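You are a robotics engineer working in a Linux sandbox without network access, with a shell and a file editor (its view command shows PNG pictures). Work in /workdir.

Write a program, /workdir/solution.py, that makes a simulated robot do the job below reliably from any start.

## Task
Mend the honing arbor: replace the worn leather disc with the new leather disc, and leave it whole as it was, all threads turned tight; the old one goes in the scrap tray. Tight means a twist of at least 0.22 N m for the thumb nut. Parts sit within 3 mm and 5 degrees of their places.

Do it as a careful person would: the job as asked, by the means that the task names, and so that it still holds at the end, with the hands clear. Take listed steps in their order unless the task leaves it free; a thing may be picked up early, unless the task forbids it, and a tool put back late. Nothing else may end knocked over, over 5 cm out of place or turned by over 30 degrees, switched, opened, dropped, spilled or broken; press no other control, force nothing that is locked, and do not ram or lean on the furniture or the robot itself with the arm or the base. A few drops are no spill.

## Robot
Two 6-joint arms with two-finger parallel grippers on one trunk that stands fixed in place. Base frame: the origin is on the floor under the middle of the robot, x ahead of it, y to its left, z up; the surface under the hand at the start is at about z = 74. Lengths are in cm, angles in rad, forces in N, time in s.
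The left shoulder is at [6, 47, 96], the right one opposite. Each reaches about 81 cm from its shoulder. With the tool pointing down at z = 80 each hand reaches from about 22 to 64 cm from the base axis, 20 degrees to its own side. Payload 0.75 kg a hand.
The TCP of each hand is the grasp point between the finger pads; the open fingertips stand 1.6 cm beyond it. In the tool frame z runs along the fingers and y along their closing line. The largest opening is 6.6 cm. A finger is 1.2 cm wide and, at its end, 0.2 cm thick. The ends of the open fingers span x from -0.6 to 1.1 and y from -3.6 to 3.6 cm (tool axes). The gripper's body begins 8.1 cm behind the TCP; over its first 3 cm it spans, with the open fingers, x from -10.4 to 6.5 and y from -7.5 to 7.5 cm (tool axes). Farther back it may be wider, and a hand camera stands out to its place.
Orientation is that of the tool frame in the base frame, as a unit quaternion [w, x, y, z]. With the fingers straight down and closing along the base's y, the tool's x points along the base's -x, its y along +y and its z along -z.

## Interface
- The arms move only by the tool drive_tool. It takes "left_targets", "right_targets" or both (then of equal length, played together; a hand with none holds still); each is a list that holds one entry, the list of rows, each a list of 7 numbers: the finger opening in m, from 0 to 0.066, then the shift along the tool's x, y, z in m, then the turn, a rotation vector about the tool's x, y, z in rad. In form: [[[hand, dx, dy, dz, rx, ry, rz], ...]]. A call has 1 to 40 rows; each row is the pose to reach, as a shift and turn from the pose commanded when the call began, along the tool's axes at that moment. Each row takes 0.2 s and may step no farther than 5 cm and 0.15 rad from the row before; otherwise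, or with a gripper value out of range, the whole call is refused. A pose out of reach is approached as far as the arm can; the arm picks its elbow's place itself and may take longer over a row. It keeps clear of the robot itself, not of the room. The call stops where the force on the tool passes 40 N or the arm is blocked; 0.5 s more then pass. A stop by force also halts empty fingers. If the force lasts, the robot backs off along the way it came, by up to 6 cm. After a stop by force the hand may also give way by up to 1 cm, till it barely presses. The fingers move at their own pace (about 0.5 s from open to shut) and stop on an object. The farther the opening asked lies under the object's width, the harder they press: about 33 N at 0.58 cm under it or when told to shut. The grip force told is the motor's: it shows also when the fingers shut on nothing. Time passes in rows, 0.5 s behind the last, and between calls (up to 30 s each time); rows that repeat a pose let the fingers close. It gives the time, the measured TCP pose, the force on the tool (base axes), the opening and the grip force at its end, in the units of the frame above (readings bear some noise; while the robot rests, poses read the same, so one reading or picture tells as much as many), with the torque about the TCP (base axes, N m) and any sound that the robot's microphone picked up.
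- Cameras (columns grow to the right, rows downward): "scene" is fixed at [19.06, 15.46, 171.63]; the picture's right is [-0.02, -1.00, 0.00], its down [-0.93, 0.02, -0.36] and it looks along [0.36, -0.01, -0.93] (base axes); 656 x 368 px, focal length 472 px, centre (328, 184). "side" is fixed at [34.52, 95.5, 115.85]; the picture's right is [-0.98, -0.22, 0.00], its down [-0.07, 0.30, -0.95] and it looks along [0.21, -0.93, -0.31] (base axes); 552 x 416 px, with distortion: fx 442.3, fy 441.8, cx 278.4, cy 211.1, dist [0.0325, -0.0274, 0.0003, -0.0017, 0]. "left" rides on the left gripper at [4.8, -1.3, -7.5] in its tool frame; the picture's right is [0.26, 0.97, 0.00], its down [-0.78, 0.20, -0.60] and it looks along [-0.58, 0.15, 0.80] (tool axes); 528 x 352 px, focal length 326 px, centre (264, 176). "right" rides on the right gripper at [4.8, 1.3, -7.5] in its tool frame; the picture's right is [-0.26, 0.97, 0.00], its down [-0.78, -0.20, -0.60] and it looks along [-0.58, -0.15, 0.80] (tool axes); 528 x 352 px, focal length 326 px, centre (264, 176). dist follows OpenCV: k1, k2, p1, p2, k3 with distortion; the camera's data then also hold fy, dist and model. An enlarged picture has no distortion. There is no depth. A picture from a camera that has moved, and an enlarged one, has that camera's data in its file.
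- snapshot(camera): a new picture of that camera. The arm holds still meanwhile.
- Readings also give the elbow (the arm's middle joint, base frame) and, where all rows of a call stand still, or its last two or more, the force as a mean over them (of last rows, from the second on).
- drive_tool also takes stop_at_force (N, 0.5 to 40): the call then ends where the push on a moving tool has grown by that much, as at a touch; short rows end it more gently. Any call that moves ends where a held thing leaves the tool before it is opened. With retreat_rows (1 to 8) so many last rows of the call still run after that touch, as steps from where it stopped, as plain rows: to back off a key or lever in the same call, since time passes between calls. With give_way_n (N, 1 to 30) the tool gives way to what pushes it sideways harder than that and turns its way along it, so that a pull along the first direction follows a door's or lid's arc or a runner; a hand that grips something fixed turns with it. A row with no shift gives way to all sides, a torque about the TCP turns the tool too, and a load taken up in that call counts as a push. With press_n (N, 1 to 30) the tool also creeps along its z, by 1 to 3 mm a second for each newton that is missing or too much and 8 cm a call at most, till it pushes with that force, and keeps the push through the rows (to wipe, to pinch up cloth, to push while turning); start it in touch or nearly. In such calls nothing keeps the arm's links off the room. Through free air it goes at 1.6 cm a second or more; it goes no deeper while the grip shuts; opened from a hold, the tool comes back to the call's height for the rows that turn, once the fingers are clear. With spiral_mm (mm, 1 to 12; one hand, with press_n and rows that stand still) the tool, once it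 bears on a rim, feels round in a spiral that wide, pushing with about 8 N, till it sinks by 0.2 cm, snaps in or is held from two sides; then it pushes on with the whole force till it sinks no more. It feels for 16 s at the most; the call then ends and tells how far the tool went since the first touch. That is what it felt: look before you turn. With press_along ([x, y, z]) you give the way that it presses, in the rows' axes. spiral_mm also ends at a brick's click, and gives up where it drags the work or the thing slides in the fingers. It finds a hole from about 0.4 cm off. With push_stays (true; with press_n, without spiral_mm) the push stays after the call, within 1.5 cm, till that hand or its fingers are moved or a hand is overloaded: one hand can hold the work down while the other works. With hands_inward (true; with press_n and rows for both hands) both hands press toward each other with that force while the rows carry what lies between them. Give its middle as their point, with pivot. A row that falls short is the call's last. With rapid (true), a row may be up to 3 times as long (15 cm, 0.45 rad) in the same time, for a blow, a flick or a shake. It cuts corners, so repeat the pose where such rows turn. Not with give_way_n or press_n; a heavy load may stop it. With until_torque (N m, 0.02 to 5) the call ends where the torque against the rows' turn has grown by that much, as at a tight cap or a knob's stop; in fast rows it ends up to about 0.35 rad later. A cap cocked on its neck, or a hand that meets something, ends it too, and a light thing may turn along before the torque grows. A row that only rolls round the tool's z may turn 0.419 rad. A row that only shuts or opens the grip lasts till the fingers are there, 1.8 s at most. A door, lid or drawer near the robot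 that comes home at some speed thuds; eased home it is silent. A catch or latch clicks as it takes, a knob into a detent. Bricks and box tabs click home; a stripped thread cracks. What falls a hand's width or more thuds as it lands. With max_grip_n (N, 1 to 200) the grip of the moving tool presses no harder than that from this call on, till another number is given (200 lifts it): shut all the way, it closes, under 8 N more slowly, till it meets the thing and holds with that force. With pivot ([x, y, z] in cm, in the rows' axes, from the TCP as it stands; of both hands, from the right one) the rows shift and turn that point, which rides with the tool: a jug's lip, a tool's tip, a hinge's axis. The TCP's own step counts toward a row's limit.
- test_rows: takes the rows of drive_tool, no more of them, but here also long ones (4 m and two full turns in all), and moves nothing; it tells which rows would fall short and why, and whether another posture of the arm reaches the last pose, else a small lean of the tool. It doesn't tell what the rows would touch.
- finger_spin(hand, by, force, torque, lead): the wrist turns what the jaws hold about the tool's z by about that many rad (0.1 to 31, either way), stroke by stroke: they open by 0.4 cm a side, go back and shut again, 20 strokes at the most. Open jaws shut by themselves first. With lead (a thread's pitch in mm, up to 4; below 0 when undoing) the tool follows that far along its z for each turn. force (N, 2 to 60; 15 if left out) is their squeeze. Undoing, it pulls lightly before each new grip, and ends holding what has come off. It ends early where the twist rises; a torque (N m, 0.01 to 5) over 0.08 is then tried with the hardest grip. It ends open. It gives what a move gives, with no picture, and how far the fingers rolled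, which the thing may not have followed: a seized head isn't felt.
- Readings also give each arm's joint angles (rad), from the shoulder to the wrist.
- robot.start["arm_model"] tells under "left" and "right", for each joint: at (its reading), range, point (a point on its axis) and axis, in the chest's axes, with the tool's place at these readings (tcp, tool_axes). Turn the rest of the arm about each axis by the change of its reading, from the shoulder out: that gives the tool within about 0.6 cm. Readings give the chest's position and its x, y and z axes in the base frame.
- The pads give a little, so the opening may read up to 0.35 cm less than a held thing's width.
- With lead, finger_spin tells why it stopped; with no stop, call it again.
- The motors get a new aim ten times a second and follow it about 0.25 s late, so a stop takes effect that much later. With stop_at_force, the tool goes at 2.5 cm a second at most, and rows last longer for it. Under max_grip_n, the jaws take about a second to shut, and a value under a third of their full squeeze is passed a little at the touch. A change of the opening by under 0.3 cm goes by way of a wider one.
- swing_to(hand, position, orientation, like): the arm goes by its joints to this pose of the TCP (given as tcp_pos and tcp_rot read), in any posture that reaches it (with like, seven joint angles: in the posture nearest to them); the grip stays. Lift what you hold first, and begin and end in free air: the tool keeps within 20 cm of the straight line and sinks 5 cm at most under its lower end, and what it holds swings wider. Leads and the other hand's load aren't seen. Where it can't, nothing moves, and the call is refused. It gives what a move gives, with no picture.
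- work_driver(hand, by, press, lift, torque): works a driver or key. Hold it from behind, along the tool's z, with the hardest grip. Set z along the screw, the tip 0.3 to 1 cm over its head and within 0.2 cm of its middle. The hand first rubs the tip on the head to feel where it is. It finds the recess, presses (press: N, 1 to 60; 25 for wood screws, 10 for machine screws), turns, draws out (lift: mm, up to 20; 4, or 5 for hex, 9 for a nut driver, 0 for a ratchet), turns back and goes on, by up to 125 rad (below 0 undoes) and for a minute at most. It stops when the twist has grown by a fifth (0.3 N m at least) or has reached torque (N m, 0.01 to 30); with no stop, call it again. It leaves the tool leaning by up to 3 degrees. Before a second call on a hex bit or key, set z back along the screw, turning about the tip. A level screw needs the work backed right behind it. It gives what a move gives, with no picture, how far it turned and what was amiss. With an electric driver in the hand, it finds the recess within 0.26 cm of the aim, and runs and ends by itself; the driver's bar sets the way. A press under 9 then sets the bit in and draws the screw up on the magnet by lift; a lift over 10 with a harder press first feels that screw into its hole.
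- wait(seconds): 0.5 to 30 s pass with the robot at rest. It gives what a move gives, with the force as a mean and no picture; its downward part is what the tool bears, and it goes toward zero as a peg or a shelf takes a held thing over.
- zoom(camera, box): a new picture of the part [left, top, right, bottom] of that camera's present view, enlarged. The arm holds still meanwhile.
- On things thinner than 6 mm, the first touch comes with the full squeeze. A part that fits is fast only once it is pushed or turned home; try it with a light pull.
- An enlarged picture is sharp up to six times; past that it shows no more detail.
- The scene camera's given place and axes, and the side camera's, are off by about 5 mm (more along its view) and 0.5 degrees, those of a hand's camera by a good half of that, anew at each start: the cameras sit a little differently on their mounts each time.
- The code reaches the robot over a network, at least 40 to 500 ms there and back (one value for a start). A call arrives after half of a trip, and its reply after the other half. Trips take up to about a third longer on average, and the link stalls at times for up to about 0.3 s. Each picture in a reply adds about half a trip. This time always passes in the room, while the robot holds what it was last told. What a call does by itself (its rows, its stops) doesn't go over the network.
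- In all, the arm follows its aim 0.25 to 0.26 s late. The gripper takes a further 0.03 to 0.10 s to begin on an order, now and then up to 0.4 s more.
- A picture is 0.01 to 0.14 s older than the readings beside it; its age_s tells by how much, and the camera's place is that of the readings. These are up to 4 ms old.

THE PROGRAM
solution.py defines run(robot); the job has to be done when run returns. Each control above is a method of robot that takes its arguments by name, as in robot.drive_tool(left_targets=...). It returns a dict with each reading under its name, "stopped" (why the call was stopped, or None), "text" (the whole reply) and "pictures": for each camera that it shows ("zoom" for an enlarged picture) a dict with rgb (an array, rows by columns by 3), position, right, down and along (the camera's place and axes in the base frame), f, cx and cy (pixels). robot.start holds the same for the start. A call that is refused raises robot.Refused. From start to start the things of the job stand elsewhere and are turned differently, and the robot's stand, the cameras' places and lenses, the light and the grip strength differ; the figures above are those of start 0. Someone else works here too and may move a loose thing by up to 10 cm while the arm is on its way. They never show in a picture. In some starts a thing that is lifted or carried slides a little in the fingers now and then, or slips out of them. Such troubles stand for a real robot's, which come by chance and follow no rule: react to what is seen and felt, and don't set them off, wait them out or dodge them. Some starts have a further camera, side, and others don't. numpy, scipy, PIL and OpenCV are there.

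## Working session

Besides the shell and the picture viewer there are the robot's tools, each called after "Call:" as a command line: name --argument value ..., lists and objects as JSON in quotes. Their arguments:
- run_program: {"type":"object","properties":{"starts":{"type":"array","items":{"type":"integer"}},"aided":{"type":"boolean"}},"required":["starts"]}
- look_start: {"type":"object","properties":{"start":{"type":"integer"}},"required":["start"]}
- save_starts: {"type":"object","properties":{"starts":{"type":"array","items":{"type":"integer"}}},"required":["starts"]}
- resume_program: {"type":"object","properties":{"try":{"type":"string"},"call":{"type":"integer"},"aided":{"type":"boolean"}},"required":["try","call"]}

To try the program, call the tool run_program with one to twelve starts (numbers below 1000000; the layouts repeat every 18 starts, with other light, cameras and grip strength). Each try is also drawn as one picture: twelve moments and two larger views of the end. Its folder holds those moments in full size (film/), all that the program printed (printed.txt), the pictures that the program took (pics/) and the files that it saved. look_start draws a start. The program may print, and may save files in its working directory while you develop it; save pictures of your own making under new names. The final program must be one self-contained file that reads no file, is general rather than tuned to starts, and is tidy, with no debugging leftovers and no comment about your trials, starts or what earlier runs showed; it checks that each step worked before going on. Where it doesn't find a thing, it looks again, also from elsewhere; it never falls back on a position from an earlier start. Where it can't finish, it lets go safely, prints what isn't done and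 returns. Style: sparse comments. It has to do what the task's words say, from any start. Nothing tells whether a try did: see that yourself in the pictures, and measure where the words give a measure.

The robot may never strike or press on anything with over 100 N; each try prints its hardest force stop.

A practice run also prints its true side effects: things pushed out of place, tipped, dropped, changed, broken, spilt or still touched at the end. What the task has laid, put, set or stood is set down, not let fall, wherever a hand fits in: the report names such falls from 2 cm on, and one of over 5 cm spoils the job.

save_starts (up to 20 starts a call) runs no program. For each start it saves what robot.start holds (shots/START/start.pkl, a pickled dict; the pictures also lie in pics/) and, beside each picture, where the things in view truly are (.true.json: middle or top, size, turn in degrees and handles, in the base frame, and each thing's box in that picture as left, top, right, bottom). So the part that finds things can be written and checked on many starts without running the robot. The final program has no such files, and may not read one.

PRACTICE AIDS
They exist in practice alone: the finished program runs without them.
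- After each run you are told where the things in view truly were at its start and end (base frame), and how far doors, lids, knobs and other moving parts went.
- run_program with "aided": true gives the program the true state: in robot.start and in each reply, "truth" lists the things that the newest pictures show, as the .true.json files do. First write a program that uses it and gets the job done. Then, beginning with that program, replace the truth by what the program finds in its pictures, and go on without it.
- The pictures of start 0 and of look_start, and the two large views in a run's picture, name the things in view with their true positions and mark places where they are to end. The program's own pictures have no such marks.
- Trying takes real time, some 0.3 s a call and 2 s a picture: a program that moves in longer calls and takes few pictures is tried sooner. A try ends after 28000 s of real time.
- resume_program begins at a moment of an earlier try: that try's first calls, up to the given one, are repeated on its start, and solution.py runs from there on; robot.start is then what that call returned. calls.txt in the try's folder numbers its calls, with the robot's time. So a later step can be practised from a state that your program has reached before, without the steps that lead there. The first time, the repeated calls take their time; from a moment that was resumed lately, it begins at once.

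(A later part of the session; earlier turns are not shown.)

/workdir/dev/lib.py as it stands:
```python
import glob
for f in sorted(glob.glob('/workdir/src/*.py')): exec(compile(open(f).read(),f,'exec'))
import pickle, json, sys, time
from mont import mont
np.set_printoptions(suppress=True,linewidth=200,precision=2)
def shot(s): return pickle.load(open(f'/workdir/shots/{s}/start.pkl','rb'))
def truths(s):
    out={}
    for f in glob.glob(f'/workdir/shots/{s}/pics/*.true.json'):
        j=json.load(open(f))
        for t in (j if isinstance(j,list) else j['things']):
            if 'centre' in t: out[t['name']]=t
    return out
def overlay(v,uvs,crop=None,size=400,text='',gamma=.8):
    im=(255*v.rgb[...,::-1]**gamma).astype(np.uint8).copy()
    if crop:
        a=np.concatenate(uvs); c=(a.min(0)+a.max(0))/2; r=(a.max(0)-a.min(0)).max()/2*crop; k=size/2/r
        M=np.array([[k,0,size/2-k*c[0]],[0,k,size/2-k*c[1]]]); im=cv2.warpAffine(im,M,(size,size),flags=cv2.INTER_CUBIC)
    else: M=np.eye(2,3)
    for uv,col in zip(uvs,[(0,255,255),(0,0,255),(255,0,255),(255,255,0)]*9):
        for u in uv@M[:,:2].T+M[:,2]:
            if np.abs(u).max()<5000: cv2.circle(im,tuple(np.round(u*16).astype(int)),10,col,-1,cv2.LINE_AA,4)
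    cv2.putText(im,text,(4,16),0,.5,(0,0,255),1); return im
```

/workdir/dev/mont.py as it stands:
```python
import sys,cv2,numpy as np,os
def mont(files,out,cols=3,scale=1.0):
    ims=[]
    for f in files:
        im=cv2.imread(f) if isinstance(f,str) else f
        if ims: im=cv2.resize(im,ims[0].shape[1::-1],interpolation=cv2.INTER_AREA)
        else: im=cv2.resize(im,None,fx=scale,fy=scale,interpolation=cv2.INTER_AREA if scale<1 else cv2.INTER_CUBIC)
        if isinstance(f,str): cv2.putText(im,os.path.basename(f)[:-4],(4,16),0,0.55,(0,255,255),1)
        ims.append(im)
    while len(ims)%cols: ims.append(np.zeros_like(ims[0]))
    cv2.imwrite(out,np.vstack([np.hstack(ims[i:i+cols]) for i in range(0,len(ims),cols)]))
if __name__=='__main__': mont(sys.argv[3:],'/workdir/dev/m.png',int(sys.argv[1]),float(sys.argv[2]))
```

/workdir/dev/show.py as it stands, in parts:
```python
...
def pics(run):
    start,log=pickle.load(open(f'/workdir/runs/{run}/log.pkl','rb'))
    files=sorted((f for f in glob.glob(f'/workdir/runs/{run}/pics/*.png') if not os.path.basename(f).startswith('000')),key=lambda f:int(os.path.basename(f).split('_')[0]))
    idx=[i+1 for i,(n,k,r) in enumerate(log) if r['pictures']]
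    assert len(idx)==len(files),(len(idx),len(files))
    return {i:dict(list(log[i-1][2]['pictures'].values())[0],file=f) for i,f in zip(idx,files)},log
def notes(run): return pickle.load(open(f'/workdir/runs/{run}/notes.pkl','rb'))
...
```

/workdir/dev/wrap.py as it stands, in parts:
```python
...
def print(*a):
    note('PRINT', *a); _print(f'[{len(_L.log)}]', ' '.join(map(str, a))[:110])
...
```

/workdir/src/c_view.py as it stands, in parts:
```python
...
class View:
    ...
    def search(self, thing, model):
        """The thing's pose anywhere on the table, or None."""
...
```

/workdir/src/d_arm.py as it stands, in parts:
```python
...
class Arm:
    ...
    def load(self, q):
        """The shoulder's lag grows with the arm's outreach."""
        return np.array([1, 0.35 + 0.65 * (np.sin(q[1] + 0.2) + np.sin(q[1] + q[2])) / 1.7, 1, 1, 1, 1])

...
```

```bash
cd /workdir && cat dev/ev.py dev/show.py dev/dips.py
```

```text
from show import *
import lib
NM={'arbor':'arbor foot','new leather disc':'leather disc'}
def cases(runs,name,limit=99):
    for run in runs:
        P,log=pics(run); done=set()
        for n in notes(run):
            if n['thing']==name and n['kind']=='locate' and n['n'] not in done and len(done)<limit:
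                t=[t for t in log[n['n']-1][2].get('truth',[]) if t['name']==NM.get(name,name) and 'centre' in t]
                if t: done.add(n['n']); yield run,n,view_of(P,n),t[0]
def radial(v,pose,rings):
    "mean offset (cm, outward +) of picture edges from each model piece"
    out=[]
    eye=pose.inverse().apply(v.camera.p)
    for pts,tg in rings(eye):
        _,uv,nr=v.outline(lambda e:(pts,tg),pose); s=v.shows(uv)
        if s.sum()<4: out.append(np.nan); continue
        g,c=v.nearest_edges(uv[s],nr[s],4)
        o=v.pixels(pose.apply(pts[s]+0.01*unit(flat(pts[s]))))-uv[s]
        d=np.sum((g-uv[s])*nr[s],1)/np.sum(o*nr[s],1)*0.01
        out.append(np.median(d[c>0.3]) if (c>0.3).sum()>3 else np.nan)
    return np.array(out)
# usage: show.py RUN [lo hi] [thing-substring] [crop]
from lib import *
import os
def pics(run):
    start,log=pickle.load(open(f'/workdir/runs/{run}/log.pkl','rb'))
    files=sorted((f for f in glob.glob(f'/workdir/runs/{run}/pics/*.png') if not os.path.basename(f).startswith('000')),key=lambda f:int(os.path.basename(f).split('_')[0]))
    idx=[i+1 for i,(n,k,r) in enumerate(log) if r['pictures']]
    assert len(idx)==len(files),(len(idx),len(files))
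    return {i:dict(list(log[i-1][2]['pictures'].values())[0],file=f) for i,f in zip(idx,files)},log
def notes(run): return pickle.load(open(f'/workdir/runs/{run}/notes.pkl','rb'))
def view_of(P,n):
    p=P[n['n']]; v=View(dict(p,rgb=cv2.imread(p['file'])[...,::-1])); v.camera=Pose(*n['cam'])
    v.clear=np.unpackbits(n['clear'])[:v.clear.size].reshape(v.clear.shape); return v
THINGS={t.name:t for t in (ARBOR,TRAY,WORN,NEW,FELT,FLANGE,NUT)}
if __name__=='__main__':
    ims=[]; lo,hi=int(sys.argv[2]),int(sys.argv[3]); sub=sys.argv[4] if len(sys.argv)>4 else ''; crop=float(sys.argv[5]) if len(sys.argv)>5 else None
    for run in sys.argv[1].split(','):
        P,_=pics(run); N=[n for n in notes(run) if lo<=n['n']<=hi and sub in n['thing']]
        for i in sorted({n['n'] for n in N}|({i for i in P if lo<=i<=hi} if not sub else set())):
            ns=[n for n in N if n['n']==i and len(n['uv'])]
            if crop and not ns: continue
            v=View(dict(P[i],rgb=cv2.imread(P[i]['file'])[...,::-1]))
            ims.append(overlay(v,[n['uv'] for n in ns],crop,300,f'{run[9:]}:{i} '+' '.join(f"{n['thing'][:3]} {n['score']*n['ok']:.2f}" for n in ns)))
    print(len(ims)); ims=ims[:20 if crop else 12]
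    mont(ims,'/workdir/dev/m.png',min(len(ims),5 if crop else 3),1 if crop or len(ims)<7 else .8)
import re,sys,glob,numpy as np
np.set_printoptions(suppress=True,precision=2)
vec=lambda s:np.array([float(x) for x in re.findall(r'-?\d+\.?\d*',s)])
for run in sorted(glob.glob(f'/workdir/runs/{sys.argv[1]}*')):
    o='';
    for l in open(run+'/notes.txt'):
        if '== put_on' in l: o+=f"\n{run.split('start')[1]} {l.split('put_on ')[1][:4]}{l.split(']')[0]}]:"
        elif '== park' in l and o: o+=' PARK'
        elif '] hover' in l: last=l; o+=' h'
        elif '] dip' in l:
            d=vec(l.split('dip')[1])
            if last:
                a=vec(last.split('hover')[1].split(']')[0]); o+=f"({a[0]:.2f},{a[1]:.2f})"
                if 'true [' in last:
                    t=re.findall(r'\[[^]]*\]',last.split('true')[1]); e=vec(t[0])-vec(t[1])-a+d; o+=f"T({e[0]:.2f},{e[1]:.2f})"
                o+=f"d({d[0]:.2f},{d[1]:.2f})"; last=None
            o+=f" {d[2]:.2f}"
        elif '== tighten' in l: break
    print(o.replace('0.','.'),end='')
```

```bash
cd /workdir && ./nt 014_start9 33 66 'loc nut' 130 | head -60; echo; ./nt 014_start9 80 135 'nudge|move' 130
```

```text
[33 57s] loc arbor [46.72 4.84 74.56] tilt [0.1 -0.4] s 0.95 | true [47.4, 4.5, 81.5] y-60 t0
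[33 57s] loc nut [46.76 4.74 88.05] tilt [-0.3 -0.6] s 0.99 | true [47.4, 4.5, 88.4] y-60 t0
[33 57s] loc nut [46.63 4.69 88.19] tilt [0.2 -0.2] s 0.83 | true [47.4, 4.5, 88.4] y-60 t0
[33 57s] loc nut None | true [47.4, 4.5, 88.4] y-60 t0
[34 60s] move l [46.8 4.9 93.2] err [-0.21 0.08 -0.48] lean 4
[35 60s] loc arbor [47.11 4.64 74.46] tilt [0.2 -0.2] s 0.93 | true [47.4, 4.5, 81.5] y-60 t0
[36 62s] move l [47.1 4.6 90.3] err [0.02 -0.03 0.79] lean 3
[37 64s] nudge [13.4 0. 0. ] got [-0.1 20.5 -0.9 -0. -1.6]
[38 65s] nudge [-6.5 0. 0. ] got [0.3 -2.6 0.9 0.1 1.7]
[39 67s] nudge [-4.6 0. 0. ] got [-0.2 0.5 -3.9 2. -2.1]
[40 68s] nudge [-2.7 0. 0. ] got [0.7 -1.3 -4.5 -0.4 4.2]
[41 70s] nudge [0. -4.2 3. ] got [0. 0.4 3.3 -4. 7.1]
[42 71s] nudge [0. 0.1 -7.6] got [-0.2 -1.2 -0.9 -0. -7.3]
[42 71s] trim [0.03 -0.01 0.01]
[43 73s] grip 0.000 3.350
[45 79s] trim [-0.05 -0. -0.04]
[46 81s] grip 0.000 3.300
[48 89s] trim [0.01 -0.01 0.21]
[49 90s] grip 0.000 3.290
[51 98s] trim [-0.02 -0.01 0.02]
[52 99s] grip 0.000 3.320
[54 107s] trim [-0.03 0.07 -0.23]
[55 108s] grip 0.000 3.310
[58 117s] nudge [-7.7 0. 0. ] got [-0.7 -11.9 3. 0.4 -2.1]
[58 117s] trim [-0.06 0.03 0.16]
[59 119s] grip 0.000 3.250
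[62 128s] nudge [7.5 0. 0. ] got [-1.1 8.4 2.6 0.6 -4.5]
[62 128s] trim [0.08 -0.03 -0.13]
[63 130s] grip 0.000 3.300
[65 138s] trim [0. 0.01 -0.19]
[66 140s] grip 0.000 3.320

[80 166s] loc arbor [46.21 5.22 74.58] tilt [0.2 -0.4] s 0.65 | true [46.9, 4.9, 81.5] y-49 t0
[82 168s] loc arbor [46.25 5.32 74.6 ] tilt [0.1 -0.6] s 0.68 | true [46.9, 4.9, 81.5] y-49 t0
[83 168s] loc nut None | true [46.9, 4.9, 89.3] y-96 t0
[83 168s] loc nut None | true [46.9, 4.9, 89.3] y-96 t0
[83 168s] loc nut None | true [46.9, 4.9, 89.3] y-96 t0
[84 168s] search nut None | true [46.9, 4.9, 89.3] y-96 t0
[85 168s] search nut [46.77 -54.65 73.86] tilt [0. 0.] s 0.82 | true [46.9, 4.9, 89.3] y-96 t0
[85 168s] == withdraw left
[86 174s] == pick_up right nut
[86 174s] grasp [0. 0.]
[88 177s] loc nut None | true [46.9, 4.9, 89.3] y-96 t0
[89 177s] search nut None | true [46.9, 4.9, 89.3] y-96 t0
[90 177s] search nut [46.8 -67.11 73.85] tilt [0. 0.] s 0.82 | true [46.9, 4.9, 89.3] y-96 t0
[90 177s] grasp [0. 0.]
[92 182s] loc nut None | true [46.9, 4.9, 89.3] y-96 t0
[94 187s] search nut [64.57 -23.8 74.07] tilt [0. 0.] s 0.76 | true [46.9, 4.9, 89.3] y-96 t0
[94 187s] grasp [-0.6 2. ]
[96 194s] loc nut None | true [46.9, 4.9, 89.3] y-96 t0
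[98 201s] search nut None | true [46.9, 4.9, 89.3] y-96 t0
[99 201s] search nut [49.74 -22.18 73.78] tilt [0. 0.] s 0.81 | true [46.9, 4.9, 89.3] y-96 t0
[99 201s] grasp [0. 1.]
[101 207s] loc nut None | true [46.9, 4.9, 89.3] y-96 t0
[103 211s] search nut None | true [46.9, 4.9, 89.3] y-96 t0
[105 215s] search nut None | true [46.9, 4.9, 89.3] y-96 t0
[107 218s] search nut None | true [46.9, 4.9, 89.3] y-96 t0
[109 221s] search nut None | true [46.9, 4.9, 89.3] y-96 t0
[111 225s] search nut None | true [46.9, 4.9, 89.3] y-96 t0
[112 225s] search nut [59.17 -20.7 73.96] tilt [0. 0.] s 0.88 | true [46.9, 4.9, 89.3] y-96 t0
[112 225s] grasp [0.3 0. ]
[114 231s] loc nut None | true [46.9, 4.9, 89.3] y-96 t0
[116 236s] search nut [63.1 -10.46 74.08] tilt [0. 0.] s 0.73 | true [46.9, 4.9, 89.3] y-96 t0
[116 236s] grasp [0.6 0.5]
[118 241s] loc nut None | true [46.9, 4.9, 89.3] y-96 t0
[118 241s] PRINT Trouble: the nut is not to be found
[118 241s] == take_off nut
[120 245s] loc arbor [46.41 5.16 74.23] tilt [0.4 0. ] s 0.65 | true [46.9, 4.9, 81.5] y-49 t0
[120 245s] loc nut None | true [46.9, 4.9, 89.3] y-96 t0
[120 245s] loc nut [46.63 5.21 88.6 ] tilt [-0.3 -0.9] s 0.58 | true [46.9, 4.9, 89.3] y-96 t0
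[120 245s] loc nut [46.56 5.19 88.69] tilt [-0.7 -0.7] s 0.69 | true [46.9, 4.9, 89.3] y-96 t0
[122 248s] loc arbor [46.58 5. 74.57] tilt [0.6 -0.5] s 0.67 | true [46.9, 4.9, 81.5] y-49 t0
[125 254s] trim [-0.07 0.06 -0.02]
[126 255s] grip 0.000 3.340
[130 264s] trim [-0.04 0.12 0.16]
[131 266s] grip 0.000 3.320
[135 272s] loc nut [46.74 4.94 90.55] tilt [-3. 4.] s 0.87 | true [46.8, 5.0, 91.0] y-135 t6
[135 272s] == park left
```

```bash
cd /workdir/dev && python3 show.py 014_start9 76 90
```

```text
9
```

View /workdir/dev/m.png

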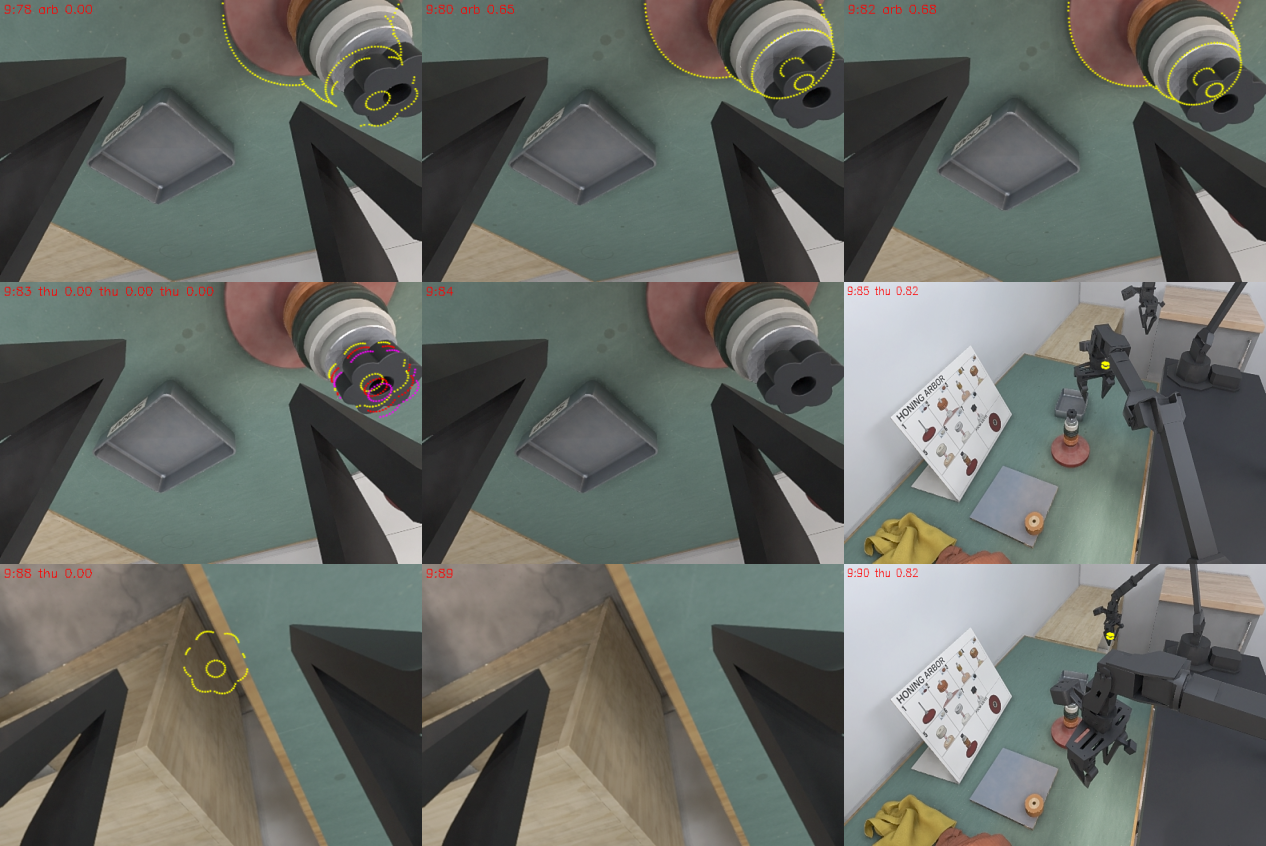

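```bash
cd /workdir && for a in "9 268 276" "13 65 74" "17 64 71" "17 101 108"; do set -- $a; echo "-- $a"; ./nt 014_start$1 $2 $3 'nudge' 130; done
```

```text
-- 9 268 276
[268 513s] move l [36.9 27.7 79.6] err [0.15 -0.06 0.24] lean 3
[269 513s] loc nut [37.18 27.56 77.45] tilt [-1.6 -1. ] s 0.94 | true [37.2, 27.6, 78.2] y-126 t1
[270 516s] STOP drive_tool stopped in row 10 (left hand): the held thing left the tool; the commanded pose is now the measured one
[270 516s] PRINT Trouble: the left arm stopped in row 10 (left hand): the held thing left the tool; the commanded pose is now the 
[270 516s] == put_on nut
[270 516s] == withdraw right
[270 516s] == pick_up left nut
[271 518s] grip 6.600 6.610
[271 518s] grasp [0.04 0.5 ]
[273 522s] move l [36.2 18.7 81.2] err [0.07 -0.15 0.21] lean 3
[274 522s] loc nut None | true [37.5, 38.1, 74.9] y90 t0
[275 522s] search nut None | true [37.5, 38.1, 74.9] y90 t0
[276 522s] search nut [37.22 38.76 73.76] tilt [0. 0.] s 0.99 | true [37.5, 38.1, 74.9] y90 t0
[276 522s] grasp [0.04 0. ]
-- 13 65 74
[65 154s] move l [43.9 7.1 92.6] err [-0.04 0.05 -0.05] lean 0
[66 154s] loc flange [43.81 7.16 90.67] tilt [-0.1 -0.1] s 0.96 | true [43.8, 6.6, 90.9] y-46 t0
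[66 154s] == park left
[67 158s] STOP drive_tool stopped in row 9 (left hand): the held thing left the tool; the commanded pose is now the measured one
[67 158s] PRINT Trouble: the left arm stopped in row 9 (left hand): the held thing left the tool; the commanded pose is now the me
[67 158s] == take_off flange
[68 160s] grip 6.600 6.600
[70 164s] move l [38.2 1.5 93.8] err [0.15 0.01 -0.28] lean 0
[71 164s] loc arbor [43.78 7.41 74.44] tilt [0.2 -0.8] s 0.58 | true [43.8, 6.6, 81.5] y-47 t0
[71 164s] loc flange None | true [45.6, 28.9, 75.0] y-40 t14
[71 164s] == withdraw right
[71 164s] == pick_up left flange
[71 164s] grasp [0. 0.]
[72 169s] move l [40.4 27.3 81. ] err [0.06 0. 0.14] lean 0
[73 169s] loc flange [45.5 29.5 74.63] tilt [0.2 -13.9] s 1.00 | true [45.6, 28.9, 75.0] y-40 t14
[73 169s] grasp [0. 0.]
[74 174s] move l [43.5 28.7 81.7] err [0.02 -0.01 0.15] lean 14
-- 17 64 71
[64 143s] move l [48.2 8.7 92.8] err [-0.02 0.08 -0.02] lean 0
[65 143s] loc flange [48.04 8.9 90.67] tilt [0.3 -0.9] s 0.99 | true [48.2, 9.1, 91.0] y-120 t0
[65 143s] == park left
[66 146s] STOP drive_tool stopped in row 9 (left hand): the held thing left the tool; the commanded pose is now the measured one
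[66 146s] PRINT Trouble: the left arm stopped in row 9 (left hand): the held thing left the tool; the commanded pose is now the me
[66 146s] == take_off flange
[67 148s] grip 6.600 6.620
[69 152s] move l [42.9 2.8 93.7] err [0.11 0.09 0.35] lean 0
[70 152s] loc arbor [47.7 9.16 74.3 ] tilt [0.2 -0.5] s 0.61 | true [48.2, 9.1, 81.5] y-120 t0
[70 152s] loc flange None | true [44.3, 25.5, 74.5] y1 t180
[70 152s] == withdraw right
[70 152s] == pick_up left flange
[70 152s] grasp [0. 0.]
[71 157s] move l [38.9 27.2 81. ] err [0.12 -0.07 0.16] lean 0
-- 17 101 108
[101 208s] trim [-0.02 -0.01 -0.04]
[102 210s] grip 0.000 4.570
[103 212s] STOP drive_tool stopped in row 9 (left hand): the held thing left the tool; the commanded pose is now the measured one
[103 212s] PRINT Trouble: the left arm stopped in row 9 (left hand): the held thing left the tool; the commanded pose is now the m
[103 212s] == take_off felt
[104 214s] grip 6.600 6.620
[106 217s] move l [42.9 2.8 93.8] err [-0.02 0.09 -1.71] lean 1
[107 217s] loc arbor [47.74 9.14 74.3 ] tilt [0.1 -0.7] s 1.00 | true [48.2, 9.1, 81.5] y-120 t0
[107 217s] loc felt [47.71 9.01 84.92] tilt [-0. -1.5] s 0.91 | true [48.2, 9.1, 85.5] y-124 t0
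[108 220s] move l [47.7 9.2 93. ] err [-0.06 -0.08 -0.07] lean 0
```

```bash
cd /workdir && python3 dev/dips.py 014_start15 | cut -c1-2500; echo; ./nt 014_start15 176 192 'nudge' 150;  ./nt 014_start12 142 152 'nudge' 150
```

```text
15 new [144 281s]: h(-.01,.03)T(-.04,.08)d(-.15,.11) -.22 -1.15
15 felt[171 328s]: h(.03,-.02)T(-.08,-.06)d(-.15,.02) -.69
15 felt[184 351s]: h(-.03,-.06)T(-.12,.08)d(-.15,.12) -.63 -.75
15 flan[202 379s]: h(.08,-.14)T(.00,-.19)d(.08,-.13) -.03 -1.05
15 thum[227 419s]: h(.23,-.17)T(1.16,.57)d(.19,-.10) .01 -.01 h(-.04,.04)T(.69,.26)d(-.05,.10) .08 -.03 h(.12,-.08)T(.55,.20)d(.07,.02) .00 .00 h(.05,-.00)T(.62,.14)d(-.03,.04) -.01 -.03 h(.03,-.07)T(.81,.30)d(.04,-.07) -.01 -.01 h(.03,-.03)T(.53,.50)d(-.04,.07) .05 .00 h(.01,-.10)T(.94,-.09)d(.05,-.19) .12 -.04 h(-.07,-.00)T(.43,.13)d(-.04,.03) .28 -.01 h(.07,-.07)T(.85,.03)d(.02,-.04) -.02 -.04 h(.09,-.07)T(.92,.15)d(.01,-.02) -.03 -.02 h(.05,-.02)T(.40,.42)d(-.05,-.00) .04 .01 h(.04,-.06)T(.49,-.04)d(.03,.00) -.01 -.04 h(.04,-.08)T(.86,.38)d(-.00,-.10) -.03 .02 h(.05,-.01)T(.73,.57)d(-.12,.06) .06 .02 h(.06,.00)T(.81,-.11)d(.07,-.01) -.05 -.05 h(.06,-.05)T(.42,.22)d(.08,-.03) .12 -.03 h(.06,-.05)T(.42,.55)d(-.02,.00) .02 .01
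15 thum[408 685s]: h(.06,-.08)T(.37,.35)d(.03,-.03) -.02 -.01 h(.02,-.02)T(.01,.07)d(-.07,.05) -.35

[176 337s] grip 0.000 4.590
[177 339s] move l [32.3 31.8 79.5] err [0.11 -0.08 0.21] lean 1
[178 339s] loc felt [32.16 31.79 77.37] tilt [-0.3 0.2] s 0.99 | true [32.2, 31.7, 78.2] y-68 t0
[179 343s] move l [45. 5.7 93.5] err [0.03 -0.13 0.37] lean 1
[180 343s] loc felt [44.74 5.69 91.57] tilt [-0.1 0.4] s 0.99 | true [44.7, 5.7, 92.5] y-77 t1
[180 343s] loc arbor [49.89 12.02 74.03] tilt [0.1 -0.8] s 1.00 | true [49.7, 12.0, 81.5] y-76 t0
[180 343s] == thread_on
[181 346s] move l [50.1 11.8 91.8] err [0.03 -0.01 -0.21] lean 0
[181 346s] trim [-0.02 0.02 -0.11]
[182 346s] loc felt [49.87 11.94 89.25] tilt [0.2 0.2] s 0.98 | true [49.8, 11.9, 90.1] y-77 t0
[182 346s] hover [0.03 -0.02 0.38] [0.35 -0.02 2.3 ] tilt [-0.4 0.1] s 0.98 | true [49.8, 11.9, 90.1] y-77 t0 [49.7, 12.0, 81.5] y-76 t0
[183 349s] dip [-0.15 0.02 -0.69]
[184 351s] move l [50. 11.8 86.6] err [0.13 0.01 2.91] lean 1
[184 351s] seat 2.601
[184 351s] PRINT Trouble: the felt sticks on the spindle
[184 351s] == put_on felt
[185 354s] move l [45. 5.6 93.5] err [-0.1 0.11 0.27] lean 0
[186 354s] loc felt [44.54 5.99 91.47] tilt [1.2 -1.5] s 0.98 | true [44.5, 6.0, 92.4] y-77 t2
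[186 354s] loc arbor [49.88 12.01 74.03] tilt [0.1 -0.8] s 0.99 | true [49.7, 12.0, 81.5] y-76 t0
[186 354s] == thread_on
[187 358s] move l [50.1 11.8 91.8] err [-0.1 -0.1 -0.06] lean 2
[144 274s] trim [0.02 0. -0.14]
[145 274s] loc felt [42.22 5.89 89.36] tilt [-0.2 0.1] s 1.00 | true [42.3, 6.3, 90.2] y-121 t0
[145 274s] hover [0.05 -0.04 0.37] [0.14 -0.04 2.23] tilt [-0.1 0.6] s 1.00 | true [42.3, 6.3, 90.2] y-121 t0 [42.2, 6.4, 81.5] y-150 t0
[146 276s] dip [-0.05 0.02 -1.13]
[147 278s] move l [42.2 5.8 86.6] err [0.08 -0.04 2.92] lean 1
[147 278s] seat 2.617
[147 278s] PRINT Trouble: the felt sticks on the spindle
[147 278s] == put_on felt
[148 281s] move l [36.3 0.5 93.6] err [-0.1 0.14 -0.04] lean 0
[149 281s] loc felt [36.07 0.79 91.32] tilt [1.4 -1.2] s 0.98 | true [36.2, 1.1, 92.1] y-121 t2
[149 281s] loc arbor [42.4 5.82 74.07] tilt [-0.2 -0.6] s 0.92 | true [42.2, 6.4, 81.5] y-150 t0
[149 281s] == thread_on
[150 284s] move l [42.3 5.9 91.8] err [0.12 0.11 -0.17] lean 2
```

```bash
cd /workdir; ./nt 014_start15 227 245 'nudge|trim|==' 170; ./nt 014_start15 408 416 'nudge|trim|==' 170; cd dev; python3 show.py 014_start15 234 242
```

```text
[227 419s] loc arbor [49.84 11.98 74.04] tilt [-0.4 -0.7] s 0.74 | true [49.7, 12.0, 81.5] y-76 t0
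[227 419s] loc flange [49.73 11.87 86.47] tilt [-0.1 -1.6] s 0.60 | true [49.6, 12.1, 87.8] y-80 t1
[227 419s] grasp [0. 0.]
[228 423s] move l [31.7 25.9 81.3] err [-0.18 0.01 0.13] lean 0
[229 423s] loc nut [33.57 24.42 74. ] tilt [-0.9 0. ] s 0.99 | true [33.7, 24.4, 74.9] y124 t0
[230 426s] move l [33.7 24.3 76.3] err [-0.13 0.14 -0.03] lean 0
[231 426s] loc nut [33.68 24.46 74. ] tilt [-0.4 0.1] s 0.92 | true [33.7, 24.4, 74.9] y124 t0
[232 428s] grip 0.000 3.380
[233 430s] move l [33.6 24.4 79.3] err [-0.01 -0.08 0. ] lean 0
[234 430s] loc nut [33.61 24.29 77.03] tilt [-0.4 0.8] s 0.95 | true [33.6, 24.2, 77.9] y124 t0
[235 434s] move l [44.8 5.6 93.5] err [-0.2 0.05 -0.51] lean 1
[236 434s] loc nut [44.58 5.65 90.77] tilt [-0.4 0.5] s 0.93 | true [44.5, 5.7, 91.7] y124 t1
[236 434s] loc arbor [50.21 11.89 74.04] tilt [1.2 0.7] s 0.54 | true [49.7, 12.0, 81.5] y-76 t0
[237 438s] move l [50.5 12.2 91.8] err [-0.02 0.13 -0.08] lean 2
[408 685s] PRINT Trouble: the nut does not go over the spindle
[409 688s] move l [45.6 5.8 93.5] err [-0.21 0.12 -1.17] lean 1
[410 688s] loc nut [45.37 6.01 90.07] tilt [1.4 -2.1] s 0.93 | true [45.3, 6.0, 91.1] y112 t3
[410 688s] loc arbor [49.85 12. 74.03] tilt [0.1 -0.7] s 0.88 | true [49.7, 12.0, 81.5] y-76 t0
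[411 691s] move l [49.8 12. 91.8] err [-0.15 0.14 -0.62] lean 1
[412 693s] move l [50.2 12.4 91.7] err [-0.32 0.02 0.13] lean 1
2
```

View /workdir/dev/m.png

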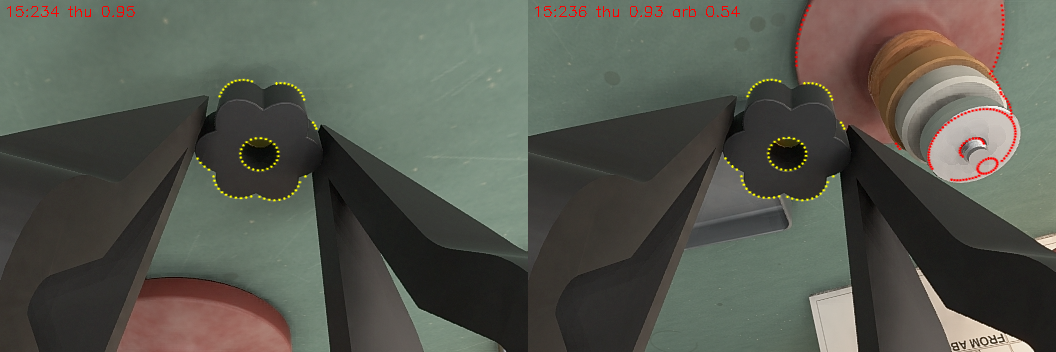

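```bash
cd /workdir && cat > dev/seats.py <<'E'
import re,sys,glob,numpy as np
for run in sorted(sum((glob.glob(f'/workdir/runs/{a}*') for a in sys.argv[1:]),[])):
    L=open(run+'/notes.txt').read().split('\n'); o=run.split('/')[-1]+': '
    for i,l in enumerate(L):
        if '== put_on' in l: part=l.split('put_on ')[1][:4]
        if '] seat' in l:
            o+=f" {part} {float(l.split('seat')[1]):.2f}"
            sc=[re.search(r' s (\S+)',m) for m in L[i+1:i+6] if 'locate' in m][:2]
            o+='('+','.join(s.group(1) if s else '-' for s in sc)+')'
    print(o.replace('0.','.'))
E
python3 dev/seats.py 013 014; ./nt 014_start15 212 227 'nudge|trim|==' 170; grep -h "locate arbor" runs/01[34]*/notes.txt | grep -o " s [0-9.]*" | awk '{print int($2*20)/20}' | sort | uniq -c
```

```text
013_start1:  new  -.18(.99,.87) felt .03(.99,.87) flan -.10(.91,.84)
013_start10:  new  -.31(.96,.94) felt .09(.97,.88) flan -.16(.89,.94)
013_start11:  new  -.28(.98,.92) felt .03(.96,.92) flan .47(.83,.89)
013_start16:  new  -.10(.95,.91) felt .03(.97,.92) flan .78(.91,.88)
013_start2:  new  -.08(.95,.94) felt -.01(.98,.91) flan -.17(.90,.85)
013_start7:  new  .30(.91,.90) felt .07(.84,.91) flan -.26(.86,.90)
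013_start8:  new  -.07(.98,.90) felt -.20(.98,.90) flan -.04(.92,.93)
013_start9:  new  1.29(.54,1.00) new  3.50(-,-) new  .54(.99,.87)
014_start12:  new  -.12(.95,.93) felt 2.62(.98,.92) felt -.01(.98,.91) flan -.15(.89,.85)
014_start13:  new  .23(.97,.91) felt -.04(.93,.90) flan -.13(.85,.94)
014_start14:  new  -.08(.95,.92) felt .02(.99,.94) flan .74(.64,.90)
014_start15:  new  -.01(.99,.90) felt 2.60(.98,.99) felt .07(.97,.90) flan .70(.74,.60)
014_start17:  new  -.28(.94,.93) felt .09(1.00,.89) flan -.04(.89,.80)
014_start3:  new  -.13(.94,.91) felt .03(.93,.86) flan .64(.86,.84)
014_start4:  new  -.10(.97,.89) felt -.00(.95,.88) flan -.17(.88,.82)
014_start5:  new  -.08(.99,.94) felt -.05(.98,.89) flan .65(.61,.81)
014_start6:  new  -.08(1.00,.93) felt .04(.98,.94) flan -.01(.91,.86)
014_start9:  new  .10(.93,.88) felt .10(.91,.93) flan .24(.91,.90)
[212 397s] move l [49.9 11.9 91.6] err [-0.11 -0.02 0.47] lean 1
[221 409s] loc flange [49.83 11.86 89.74] tilt [-0.7 0.2] s 0.99 | true [49.7, 11.8, 90.3] y-78 t1
[221 409s] hover [0.08 -0.14 0.77] [0.2 0. 2.04] tilt [-0.2 -0.2] s 0.99 | true [49.7, 11.8, 90.3] y-78 t1 [49.7, 12.0, 81.5] y-76 t0
[222 411s] dip [0.08 -0.13 -0.03]
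[223 413s] dip [-0.03 0.05 -1.05]
[224 415s] move l [49.9 11.9 88.2] err [0.01 0.05 1. ] lean 0
[224 415s] seat 0.697
[225 416s] grip 6.600 6.600
[226 419s] move l [44.9 5.6 93.6] err [-0.24 0.05 0.2 ] lean 0
[227 419s] loc arbor [49.84 11.98 74.04] tilt [-0.4 -0.7] s 0.74 | true [49.7, 12.0, 81.5] y-76 t0
[227 419s] loc flange [49.73 11.87 86.47] tilt [-0.1 -1.6] s 0.60 | true [49.6, 12.1, 87.8] y-80 t1
[227 419s] grasp [0. 0.]
      1 0.5
      1 0.55
      4 0.6
     24 0.65
     19 0.7
      7 0.75
     11 0.8
     25 0.85
    122 0.9
    143 0.95
     18 1
```

```bash
cd /workdir && for r in 014_start14 014_start5 014_start3 013_start16 013_start11; do echo "-- $r"; grep -A7 "] seat 0.[4-9]" runs/$r/notes.txt | grep -E "seat|locate" | sed 's/mid \[[^]]*\] //' | cut -c1-130;  done; ./nt 014_start5 240 256 'nudge|trim|==|move' 150; cd dev; python3 - <<'E'
from show import *
ims=[]
for run in ('014_start14','014_start5','014_start15','014_start3'):
    P,log=pics(run); N=notes(run)
    k=[n['n'] for n in N if n['thing']=='arbor' and n['stack']==['new leather disc','felt disc','flange']]
    for i in sorted(set(k))[:2]:
        v=View(dict(P[i],rgb=cv2.imread(P[i]['file'])[...,::-1])); ns=[n for n in N if n['n']==i and len(n['uv'])]
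        im=overlay(v,[n['uv'] for n in ns],None,300,f'{run[9:]}:{i} '+' '.join(f"{n['thing'][:3]} {n['score']*n['ok']:.2f}" for n in ns))
        ims.append(cv2.resize(im[0:240,270:],None,fx=1.5,fy=1.5))
mont(ims,'m.png',4,1)
E
```

```text
-- 014_start14
[182 348s] seat 0.738
[185 352s] locate arbor [51.34 12.03 74.88] tilt [0.4 -0.9] s 0.64 | true [51.3, 11.8, 81.5] y-123 t0
[185 352s] locate flange [51.43 11.83 87.28] tilt [0.2 -0.6] s 0.90 | true [51.4, 11.8, 87.8] y-122 t0
-- 014_start5
[210 382s] seat 0.646
[213 386s] locate arbor [47.14 15.39 75.1 ] tilt [0.5 0.1] s 0.61 | true [46.9, 15.9, 81.5] y-104 t0
[213 386s] locate flange [47.26 15.4 87.51] tilt [0.3 -0.3] s 0.81 | true [46.9, 15.9, 87.8] y-108 t1
-- 014_start3
[157 313s] seat 0.639
[160 318s] locate arbor [45.74 11.1 73.88] tilt [-0. -0.8] s 0.86 | true [45.6, 11.4, 81.5] y-89 t0
[160 318s] locate flange [45.76 10.88 86.26] tilt [-0.3 -1.3] s 0.84 | true [45.6, 11.4, 86.9] y-86 t0
-- 013_start16
[169 308s] seat 0.775
[172 312s] locate arbor [44.38 7.53 74.18] tilt [0.2 -0.7] s 0.91 | true [44.5, 7.2, 81.5] y-61 t0
[172 312s] locate flange [44.43 7.37 86.58] tilt [0.1 -0.1] s 0.88 | true [44.5, 7.2, 86.9] y-61 t0
-- 013_start11
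[212 412s] seat 0.471
[215 416s] locate arbor [56.5 19.12 74.03] tilt [0.5 -0.3] s 0.83 | true [57.1, 18.8, 81.5] y-53 t0
[215 416s] locate flange [56.6 19.01 86.47] tilt [-0.2 -0.2] s 0.89 | true [57.1, 18.8, 86.9] y-48 t0
[241 430s] loc nut [47.01 15.81 89.64] tilt [1.3 0.3] s 0.94 | true [46.9, 15.9, 90.5] y28 t2
[241 430s] hover [0.05 -0.02 0.53] [0.18 -0.05 2.34] tilt [0.3 1.7] s 0.94 | true [46.9, 15.9, 90.5] y28 t2 [46.9, 15.9, 81.5] y-104 t0
[242 432s] dip [-0.04 0.04 -0.12]
[243 434s] dip [0.08 0.05 -0.68]
[244 436s] grip 6.600 6.610
[246 438s] loc arbor None | true [46.9, 15.9, 81.5] y-104 t0
[248 440s] loc arbor [47.37 15.73 74.02] tilt [0. -0.4] s 0.65 | true [46.9, 15.9, 81.5] y-104 t0
[249 440s] loc nut None | true [46.9, 15.9, 89.3] y28 t0
[249 440s] loc nut None | true [46.9, 15.9, 89.3] y28 t0
[249 440s] loc nut None | true [46.9, 15.9, 89.3] y28 t0
[249 440s] PRINT Trouble: the nut is not in its place
[251 443s] loc arbor [47.36 15.69 73.95] tilt [-1.6 -1.2] s 0.78 | true [46.9, 15.9, 81.5] y-104 t0
[251 443s] loc nut [47.02 15.4 87.4 ] tilt [-1.6 -1.1] s 0.64 | true [46.9, 15.9, 89.3] y28 t0
[251 443s] loc nut [46.83 15.34 87.67] tilt [-1.9 -0.9] s 0.65 | true [46.9, 15.9, 89.3] y28 t0
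[251 443s] loc nut None | true [46.9, 15.9, 89.3] y28 t0
[253 445s] loc arbor [46.95 15.91 74.12] tilt [0.3 -0.1] s 0.71 | true [46.9, 15.9, 81.5] y-104 t0
[256 451s] grip 0.000 3.280
```

View /workdir/dev/m.png

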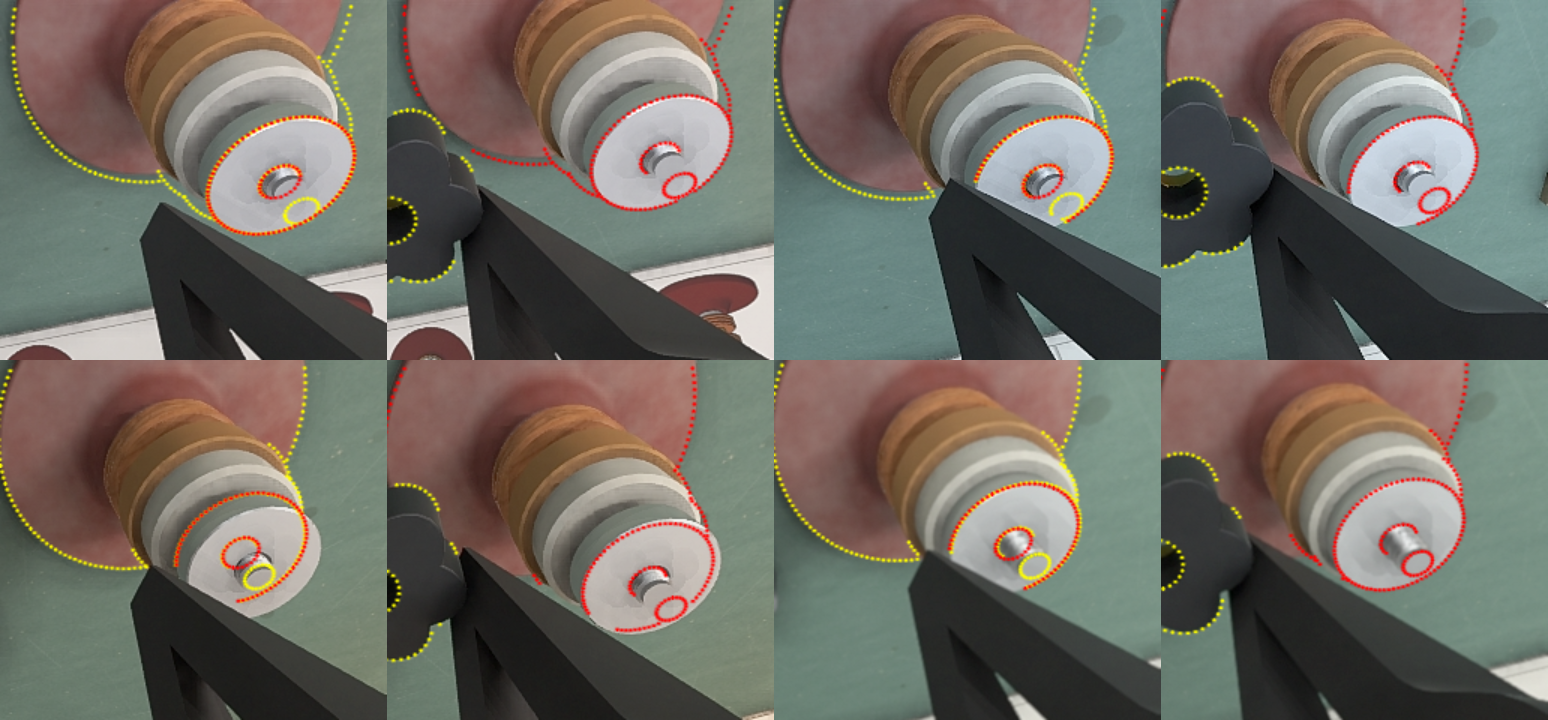

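```bash
cd /workdir && cat dev/replay.py dev/lib.py dev/sub.py; sed -n 222,226p runs/014_start15/calls.txt | cut -c1-200; python3 - <<'E'
import pickle,numpy as np
np.set_printoptions(suppress=True,precision=3,linewidth=200)
s,log=pickle.load(open('runs/014_start15/log.pkl','rb'))
for i in (181,182,183,184,221,222,223,224,225):
    n,k,r=log[i-1]; print(i,n,r['left_tcp_pos'],r['left_wrist_force'],r['left_moment'],r['left_joint angles'])
print(s.keys())
E
```

```text
from show import *
class End(BaseException): pass
class Replay:
    class Refused(Exception): pass
    def __init__(s,run,upto=9999):
        s.P,s.log=pics(run); s.start=pickle.load(open(f'/workdir/runs/{run}/log.pkl','rb'))[0]; s.i=0; s.upto=min(upto,len(s.log))
    def __getattr__(s,name):
        def call(**k):
            if s.i>=s.upto or s.log[s.i][0]!=name: raise End(s.i,name)
            r=dict(s.log[s.i][2]); s.i+=1
            r['pictures']={c:dict(p,rgb=cv2.imread(s.P[s.i]['file'])[...,::-1]) for c,p in r['pictures'].items()}
            return r
        return call
def replay(run,upto=9999):
    ns={}; src=open(f'/workdir/runs/{run}/solution.py').read(); exec(compile(src,'solution','exec'),ns)
    ns['_L']=ns['_Log'](Replay(run,upto)); ns['_print']=lambda *a:None
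    try: ns['_run'](ns['_L'])
    except End as e: print('replay ended',e)
    return ns['_L'].job,ns
import glob
for f in sorted(glob.glob('/workdir/src/*.py')): exec(compile(open(f).read(),f,'exec'))
import pickle, json, sys, time
from mont import mont
np.set_printoptions(suppress=True,linewidth=200,precision=2)
def shot(s): return pickle.load(open(f'/workdir/shots/{s}/start.pkl','rb'))
def truths(s):
    out={}
    for f in glob.glob(f'/workdir/shots/{s}/pics/*.true.json'):
        j=json.load(open(f))
        for t in (j if isinstance(j,list) else j['things']):
            if 'centre' in t: out[t['name']]=t
    return out
def overlay(v,uvs,crop=None,size=400,text='',gamma=.8):
    im=(255*v.rgb[...,::-1]**gamma).astype(np.uint8).copy()
    if crop:
        a=np.concatenate(uvs); c=(a.min(0)+a.max(0))/2; r=(a.max(0)-a.min(0)).max()/2*crop; k=size/2/r
        M=np.array([[k,0,size/2-k*c[0]],[0,k,size/2-k*c[1]]]); im=cv2.warpAffine(im,M,(size,size),flags=cv2.INTER_CUBIC)
    else: M=np.eye(2,3)
    for uv,col in zip(uvs,[(0,255,255),(0,0,255),(255,0,255),(255,255,0)]*9):
        for u in uv@M[:,:2].T+M[:,2]:
            if np.abs(u).max()<5000: cv2.circle(im,tuple(np.round(u*16).astype(int)),10,col,-1,cv2.LINE_AA,4)
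    cv2.putText(im,text,(4,16),0,.5,(0,0,255),1); return im
def sub(f,*pairs):
    f='/workdir/'+f; s=open(f).read()
    for a,b in zip(pairs[::2],pairs[1::2]):
        assert a in s,(f,a); s=s.replace(a,b)
    open(f,'w').write(s)
def redef(f,name,text):
    import re
    f='/workdir/'+f; s=open(f).read()
    m=re.search(r'^( *)def %s\('%name,s,re.M); ind=len(m.group(1))
    e=re.compile(r'\n\n+(?= {0,%d}\S)|\n*\Z'%ind).search(s,m.end())
    open(f,'w').write(s[:m.start()]+text.strip('\n')+s[e.start():] if text else s[:m.start()]+s[e.end():])
222 410.8 s drive_tool
223 412.8 s drive_tool
224 414.6 s drive_tool
225 415.8 s drive_tool
226 418.6 s drive_tool
181 drive_tool [50.12, 11.8, 91.62] [6.8, -4.8, 1.0] [0.08, 0.05, -0.05] [0.675, 0.829, 0.0, 0.752, -0.003, 1.545, 0.002]Traceback (most recent call last):
  File "<stdin>", line 5, in <module>
KeyError: 'left_tcp_pos'
```

```bash
cd /workdir && ls dev; grep -l "replay" dev/*.py; python3 - <<'E'
import pickle,numpy as np
np.set_printoptions(suppress=True,precision=3,linewidth=200)
s,log=pickle.load(open('runs/014_start15/log.pkl','rb'))
for i in (181,183,184,219,220,222,223,224,225):
    n,k,r=log[i-1]
    if 'left_tcp_pos' in r: print(i,n,r['left_tcp_pos'],r['left_wrist_force'],r['left_moment'],r['left_joint angles'])
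E
for f in $(grep -l "replay" dev/*.py | grep -v replay.py | head -2); do echo "## $f"; head -50 $f; done
```

```text
allf.pkl
devlib.py
dips.py
e1.py
e2.py
e3.py
e30.py
e31.py
e32.py
e33.py
e34.py
e35.py
e36.py
e37.py
e4.py
e5.py
errs.py
ev.py
hand.py
kin.py
left0.png
left1.png
lib.py
m.png
m_004_start0.png
m_006_start1.png
m_006_start15.png
m_006_start4.png
m_006_start7.png
mont.py
mv.py
ov.py
replay.py
right0.png
right1.png
scene0.png
scene1.png
seats.py
show.py
side0.png
side1.png
sub.py
t1.py
t10.py
t11.py
t12.py
t13.py
t14.py
t15.py
t2.py
t20.py
t21.py
t22.py
t23.py
t24.py
t25.py
t26.py
t3.py
t4.py
t5.py
t6.py
t7.py
t8.py
t9.py
v0.py
v1.py
wrap.py
dev/replay.py
dev/t14.py
dev/t24.py
181 drive_tool [50.12, 11.8, 91.62] [6.8, -4.8, 1.0] [0.08, 0.05, -0.05] [0.675, 0.829, 0.0, 0.752, -0.003, 1.545, 0.002]
183 drive_tool [49.98, 11.81, 90.54] [2.8, -2.4, -0.2] [0.1, -0.02, -0.01] [0.675, 0.85, 0.0, 0.747, -0.003, 1.552, 0.002]
184 drive_tool [50.11, 11.82, 89.54] [-7.9, 6.7, 19.7] [0.22, 0.32, 0.03] [0.675, 0.822, 0.0, 0.833, -0.003, 1.463, 0.005]
219 drive_tool [50.05, 11.73, 91.95] [2.4, -2.7, -0.2] [0.02, 0.02, 0.02] [0.679, 0.803, 0.0, 0.791, -0.009, 1.513, 0.003]
220 drive_tool [49.93, 11.75, 91.8] [1.9, 0.4, -0.5] [0.03, -0.02, 0.02] [0.679, 0.81, 0.0, 0.782, -0.007, 1.525, 0.003]
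222 drive_tool [49.95, 11.75, 91.0] [-1.4, 0.8, 1.1] [-0.02, -0.03, 0.0] [0.679, 0.824, 0.0, 0.784, -0.007, 1.52, 0.003]
223 drive_tool [49.86, 11.9, 89.97] [3.7, -1.6, -0.2] [0.01, -0.07, 0.01] [0.679, 0.84, 0.0, 0.785, -0.01, 1.52, 0.003]
224 drive_tool [49.87, 11.95, 89.22] [0.0, 0.2, 9.5] [0.13, 0.05, 0.0] [0.677, 0.831, 0.0, 0.827, -0.01, 1.478, 0.007]
225 drive_tool [49.89, 11.87, 89.19] [1.6, -1.5, 2.1] [0.1, 0.03, -0.01] [0.677, 0.831, 0.0, 0.829, -0.009, 1.475, 0.007]
## dev/t14.py
from replay import *
job,ns=replay('010_start9',33)
g=table_grid(1.0); m=job.seen_empty(g).reshape(60,-1)
for r in m[::2]: print(''.join('.#'[int(not x)] for x in r[40:]))
arm=job.arm
for s in ([32,20,74],[35,22,74],[38,25,74]):
    t=job.holding_at(arm,np.array(s,float)); print(job.clearance(t),job.seen_empty(t.apply(job.HAND))*1, job.seen_empty(s+circle(16)*5)*1)
print(np.degrees(angle(job.over_arbor(job.places[ns['ARBOR']]).R@arm.hold.axis,UP)),job.arbor_lean(),arm.hold)
## dev/t24.py
from replay import *
import lib
for run,upto in (('012_start2',113),('012_start9',104),('012_start2',50)):
    job,ns=replay(run,upto)
    j=Job.__new__(Job); j.__dict__.update(job.__dict__)
    cv=lambda p:Pose(p.p,p.R)
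    j.places={THINGS[t.name]:cv(p) for t,p in job.places.items()}; j.stack=[THINGS[t.name] for t in job.stack]
    for a in j.arms: a.__class__=Arm; a.part=a.part and THINGS[a.part.name]
    t=time.time(); s=j.free_spots(j.arm); print(j.arm.part.name,time.time()-t,len(s),np.array(s[:8])[:,:2].tolist(), j.holds_well())
    t=time.time(); print(j.choose_grasp(j.arm,NEW,j.places[NEW],0),time.time()-t)
```

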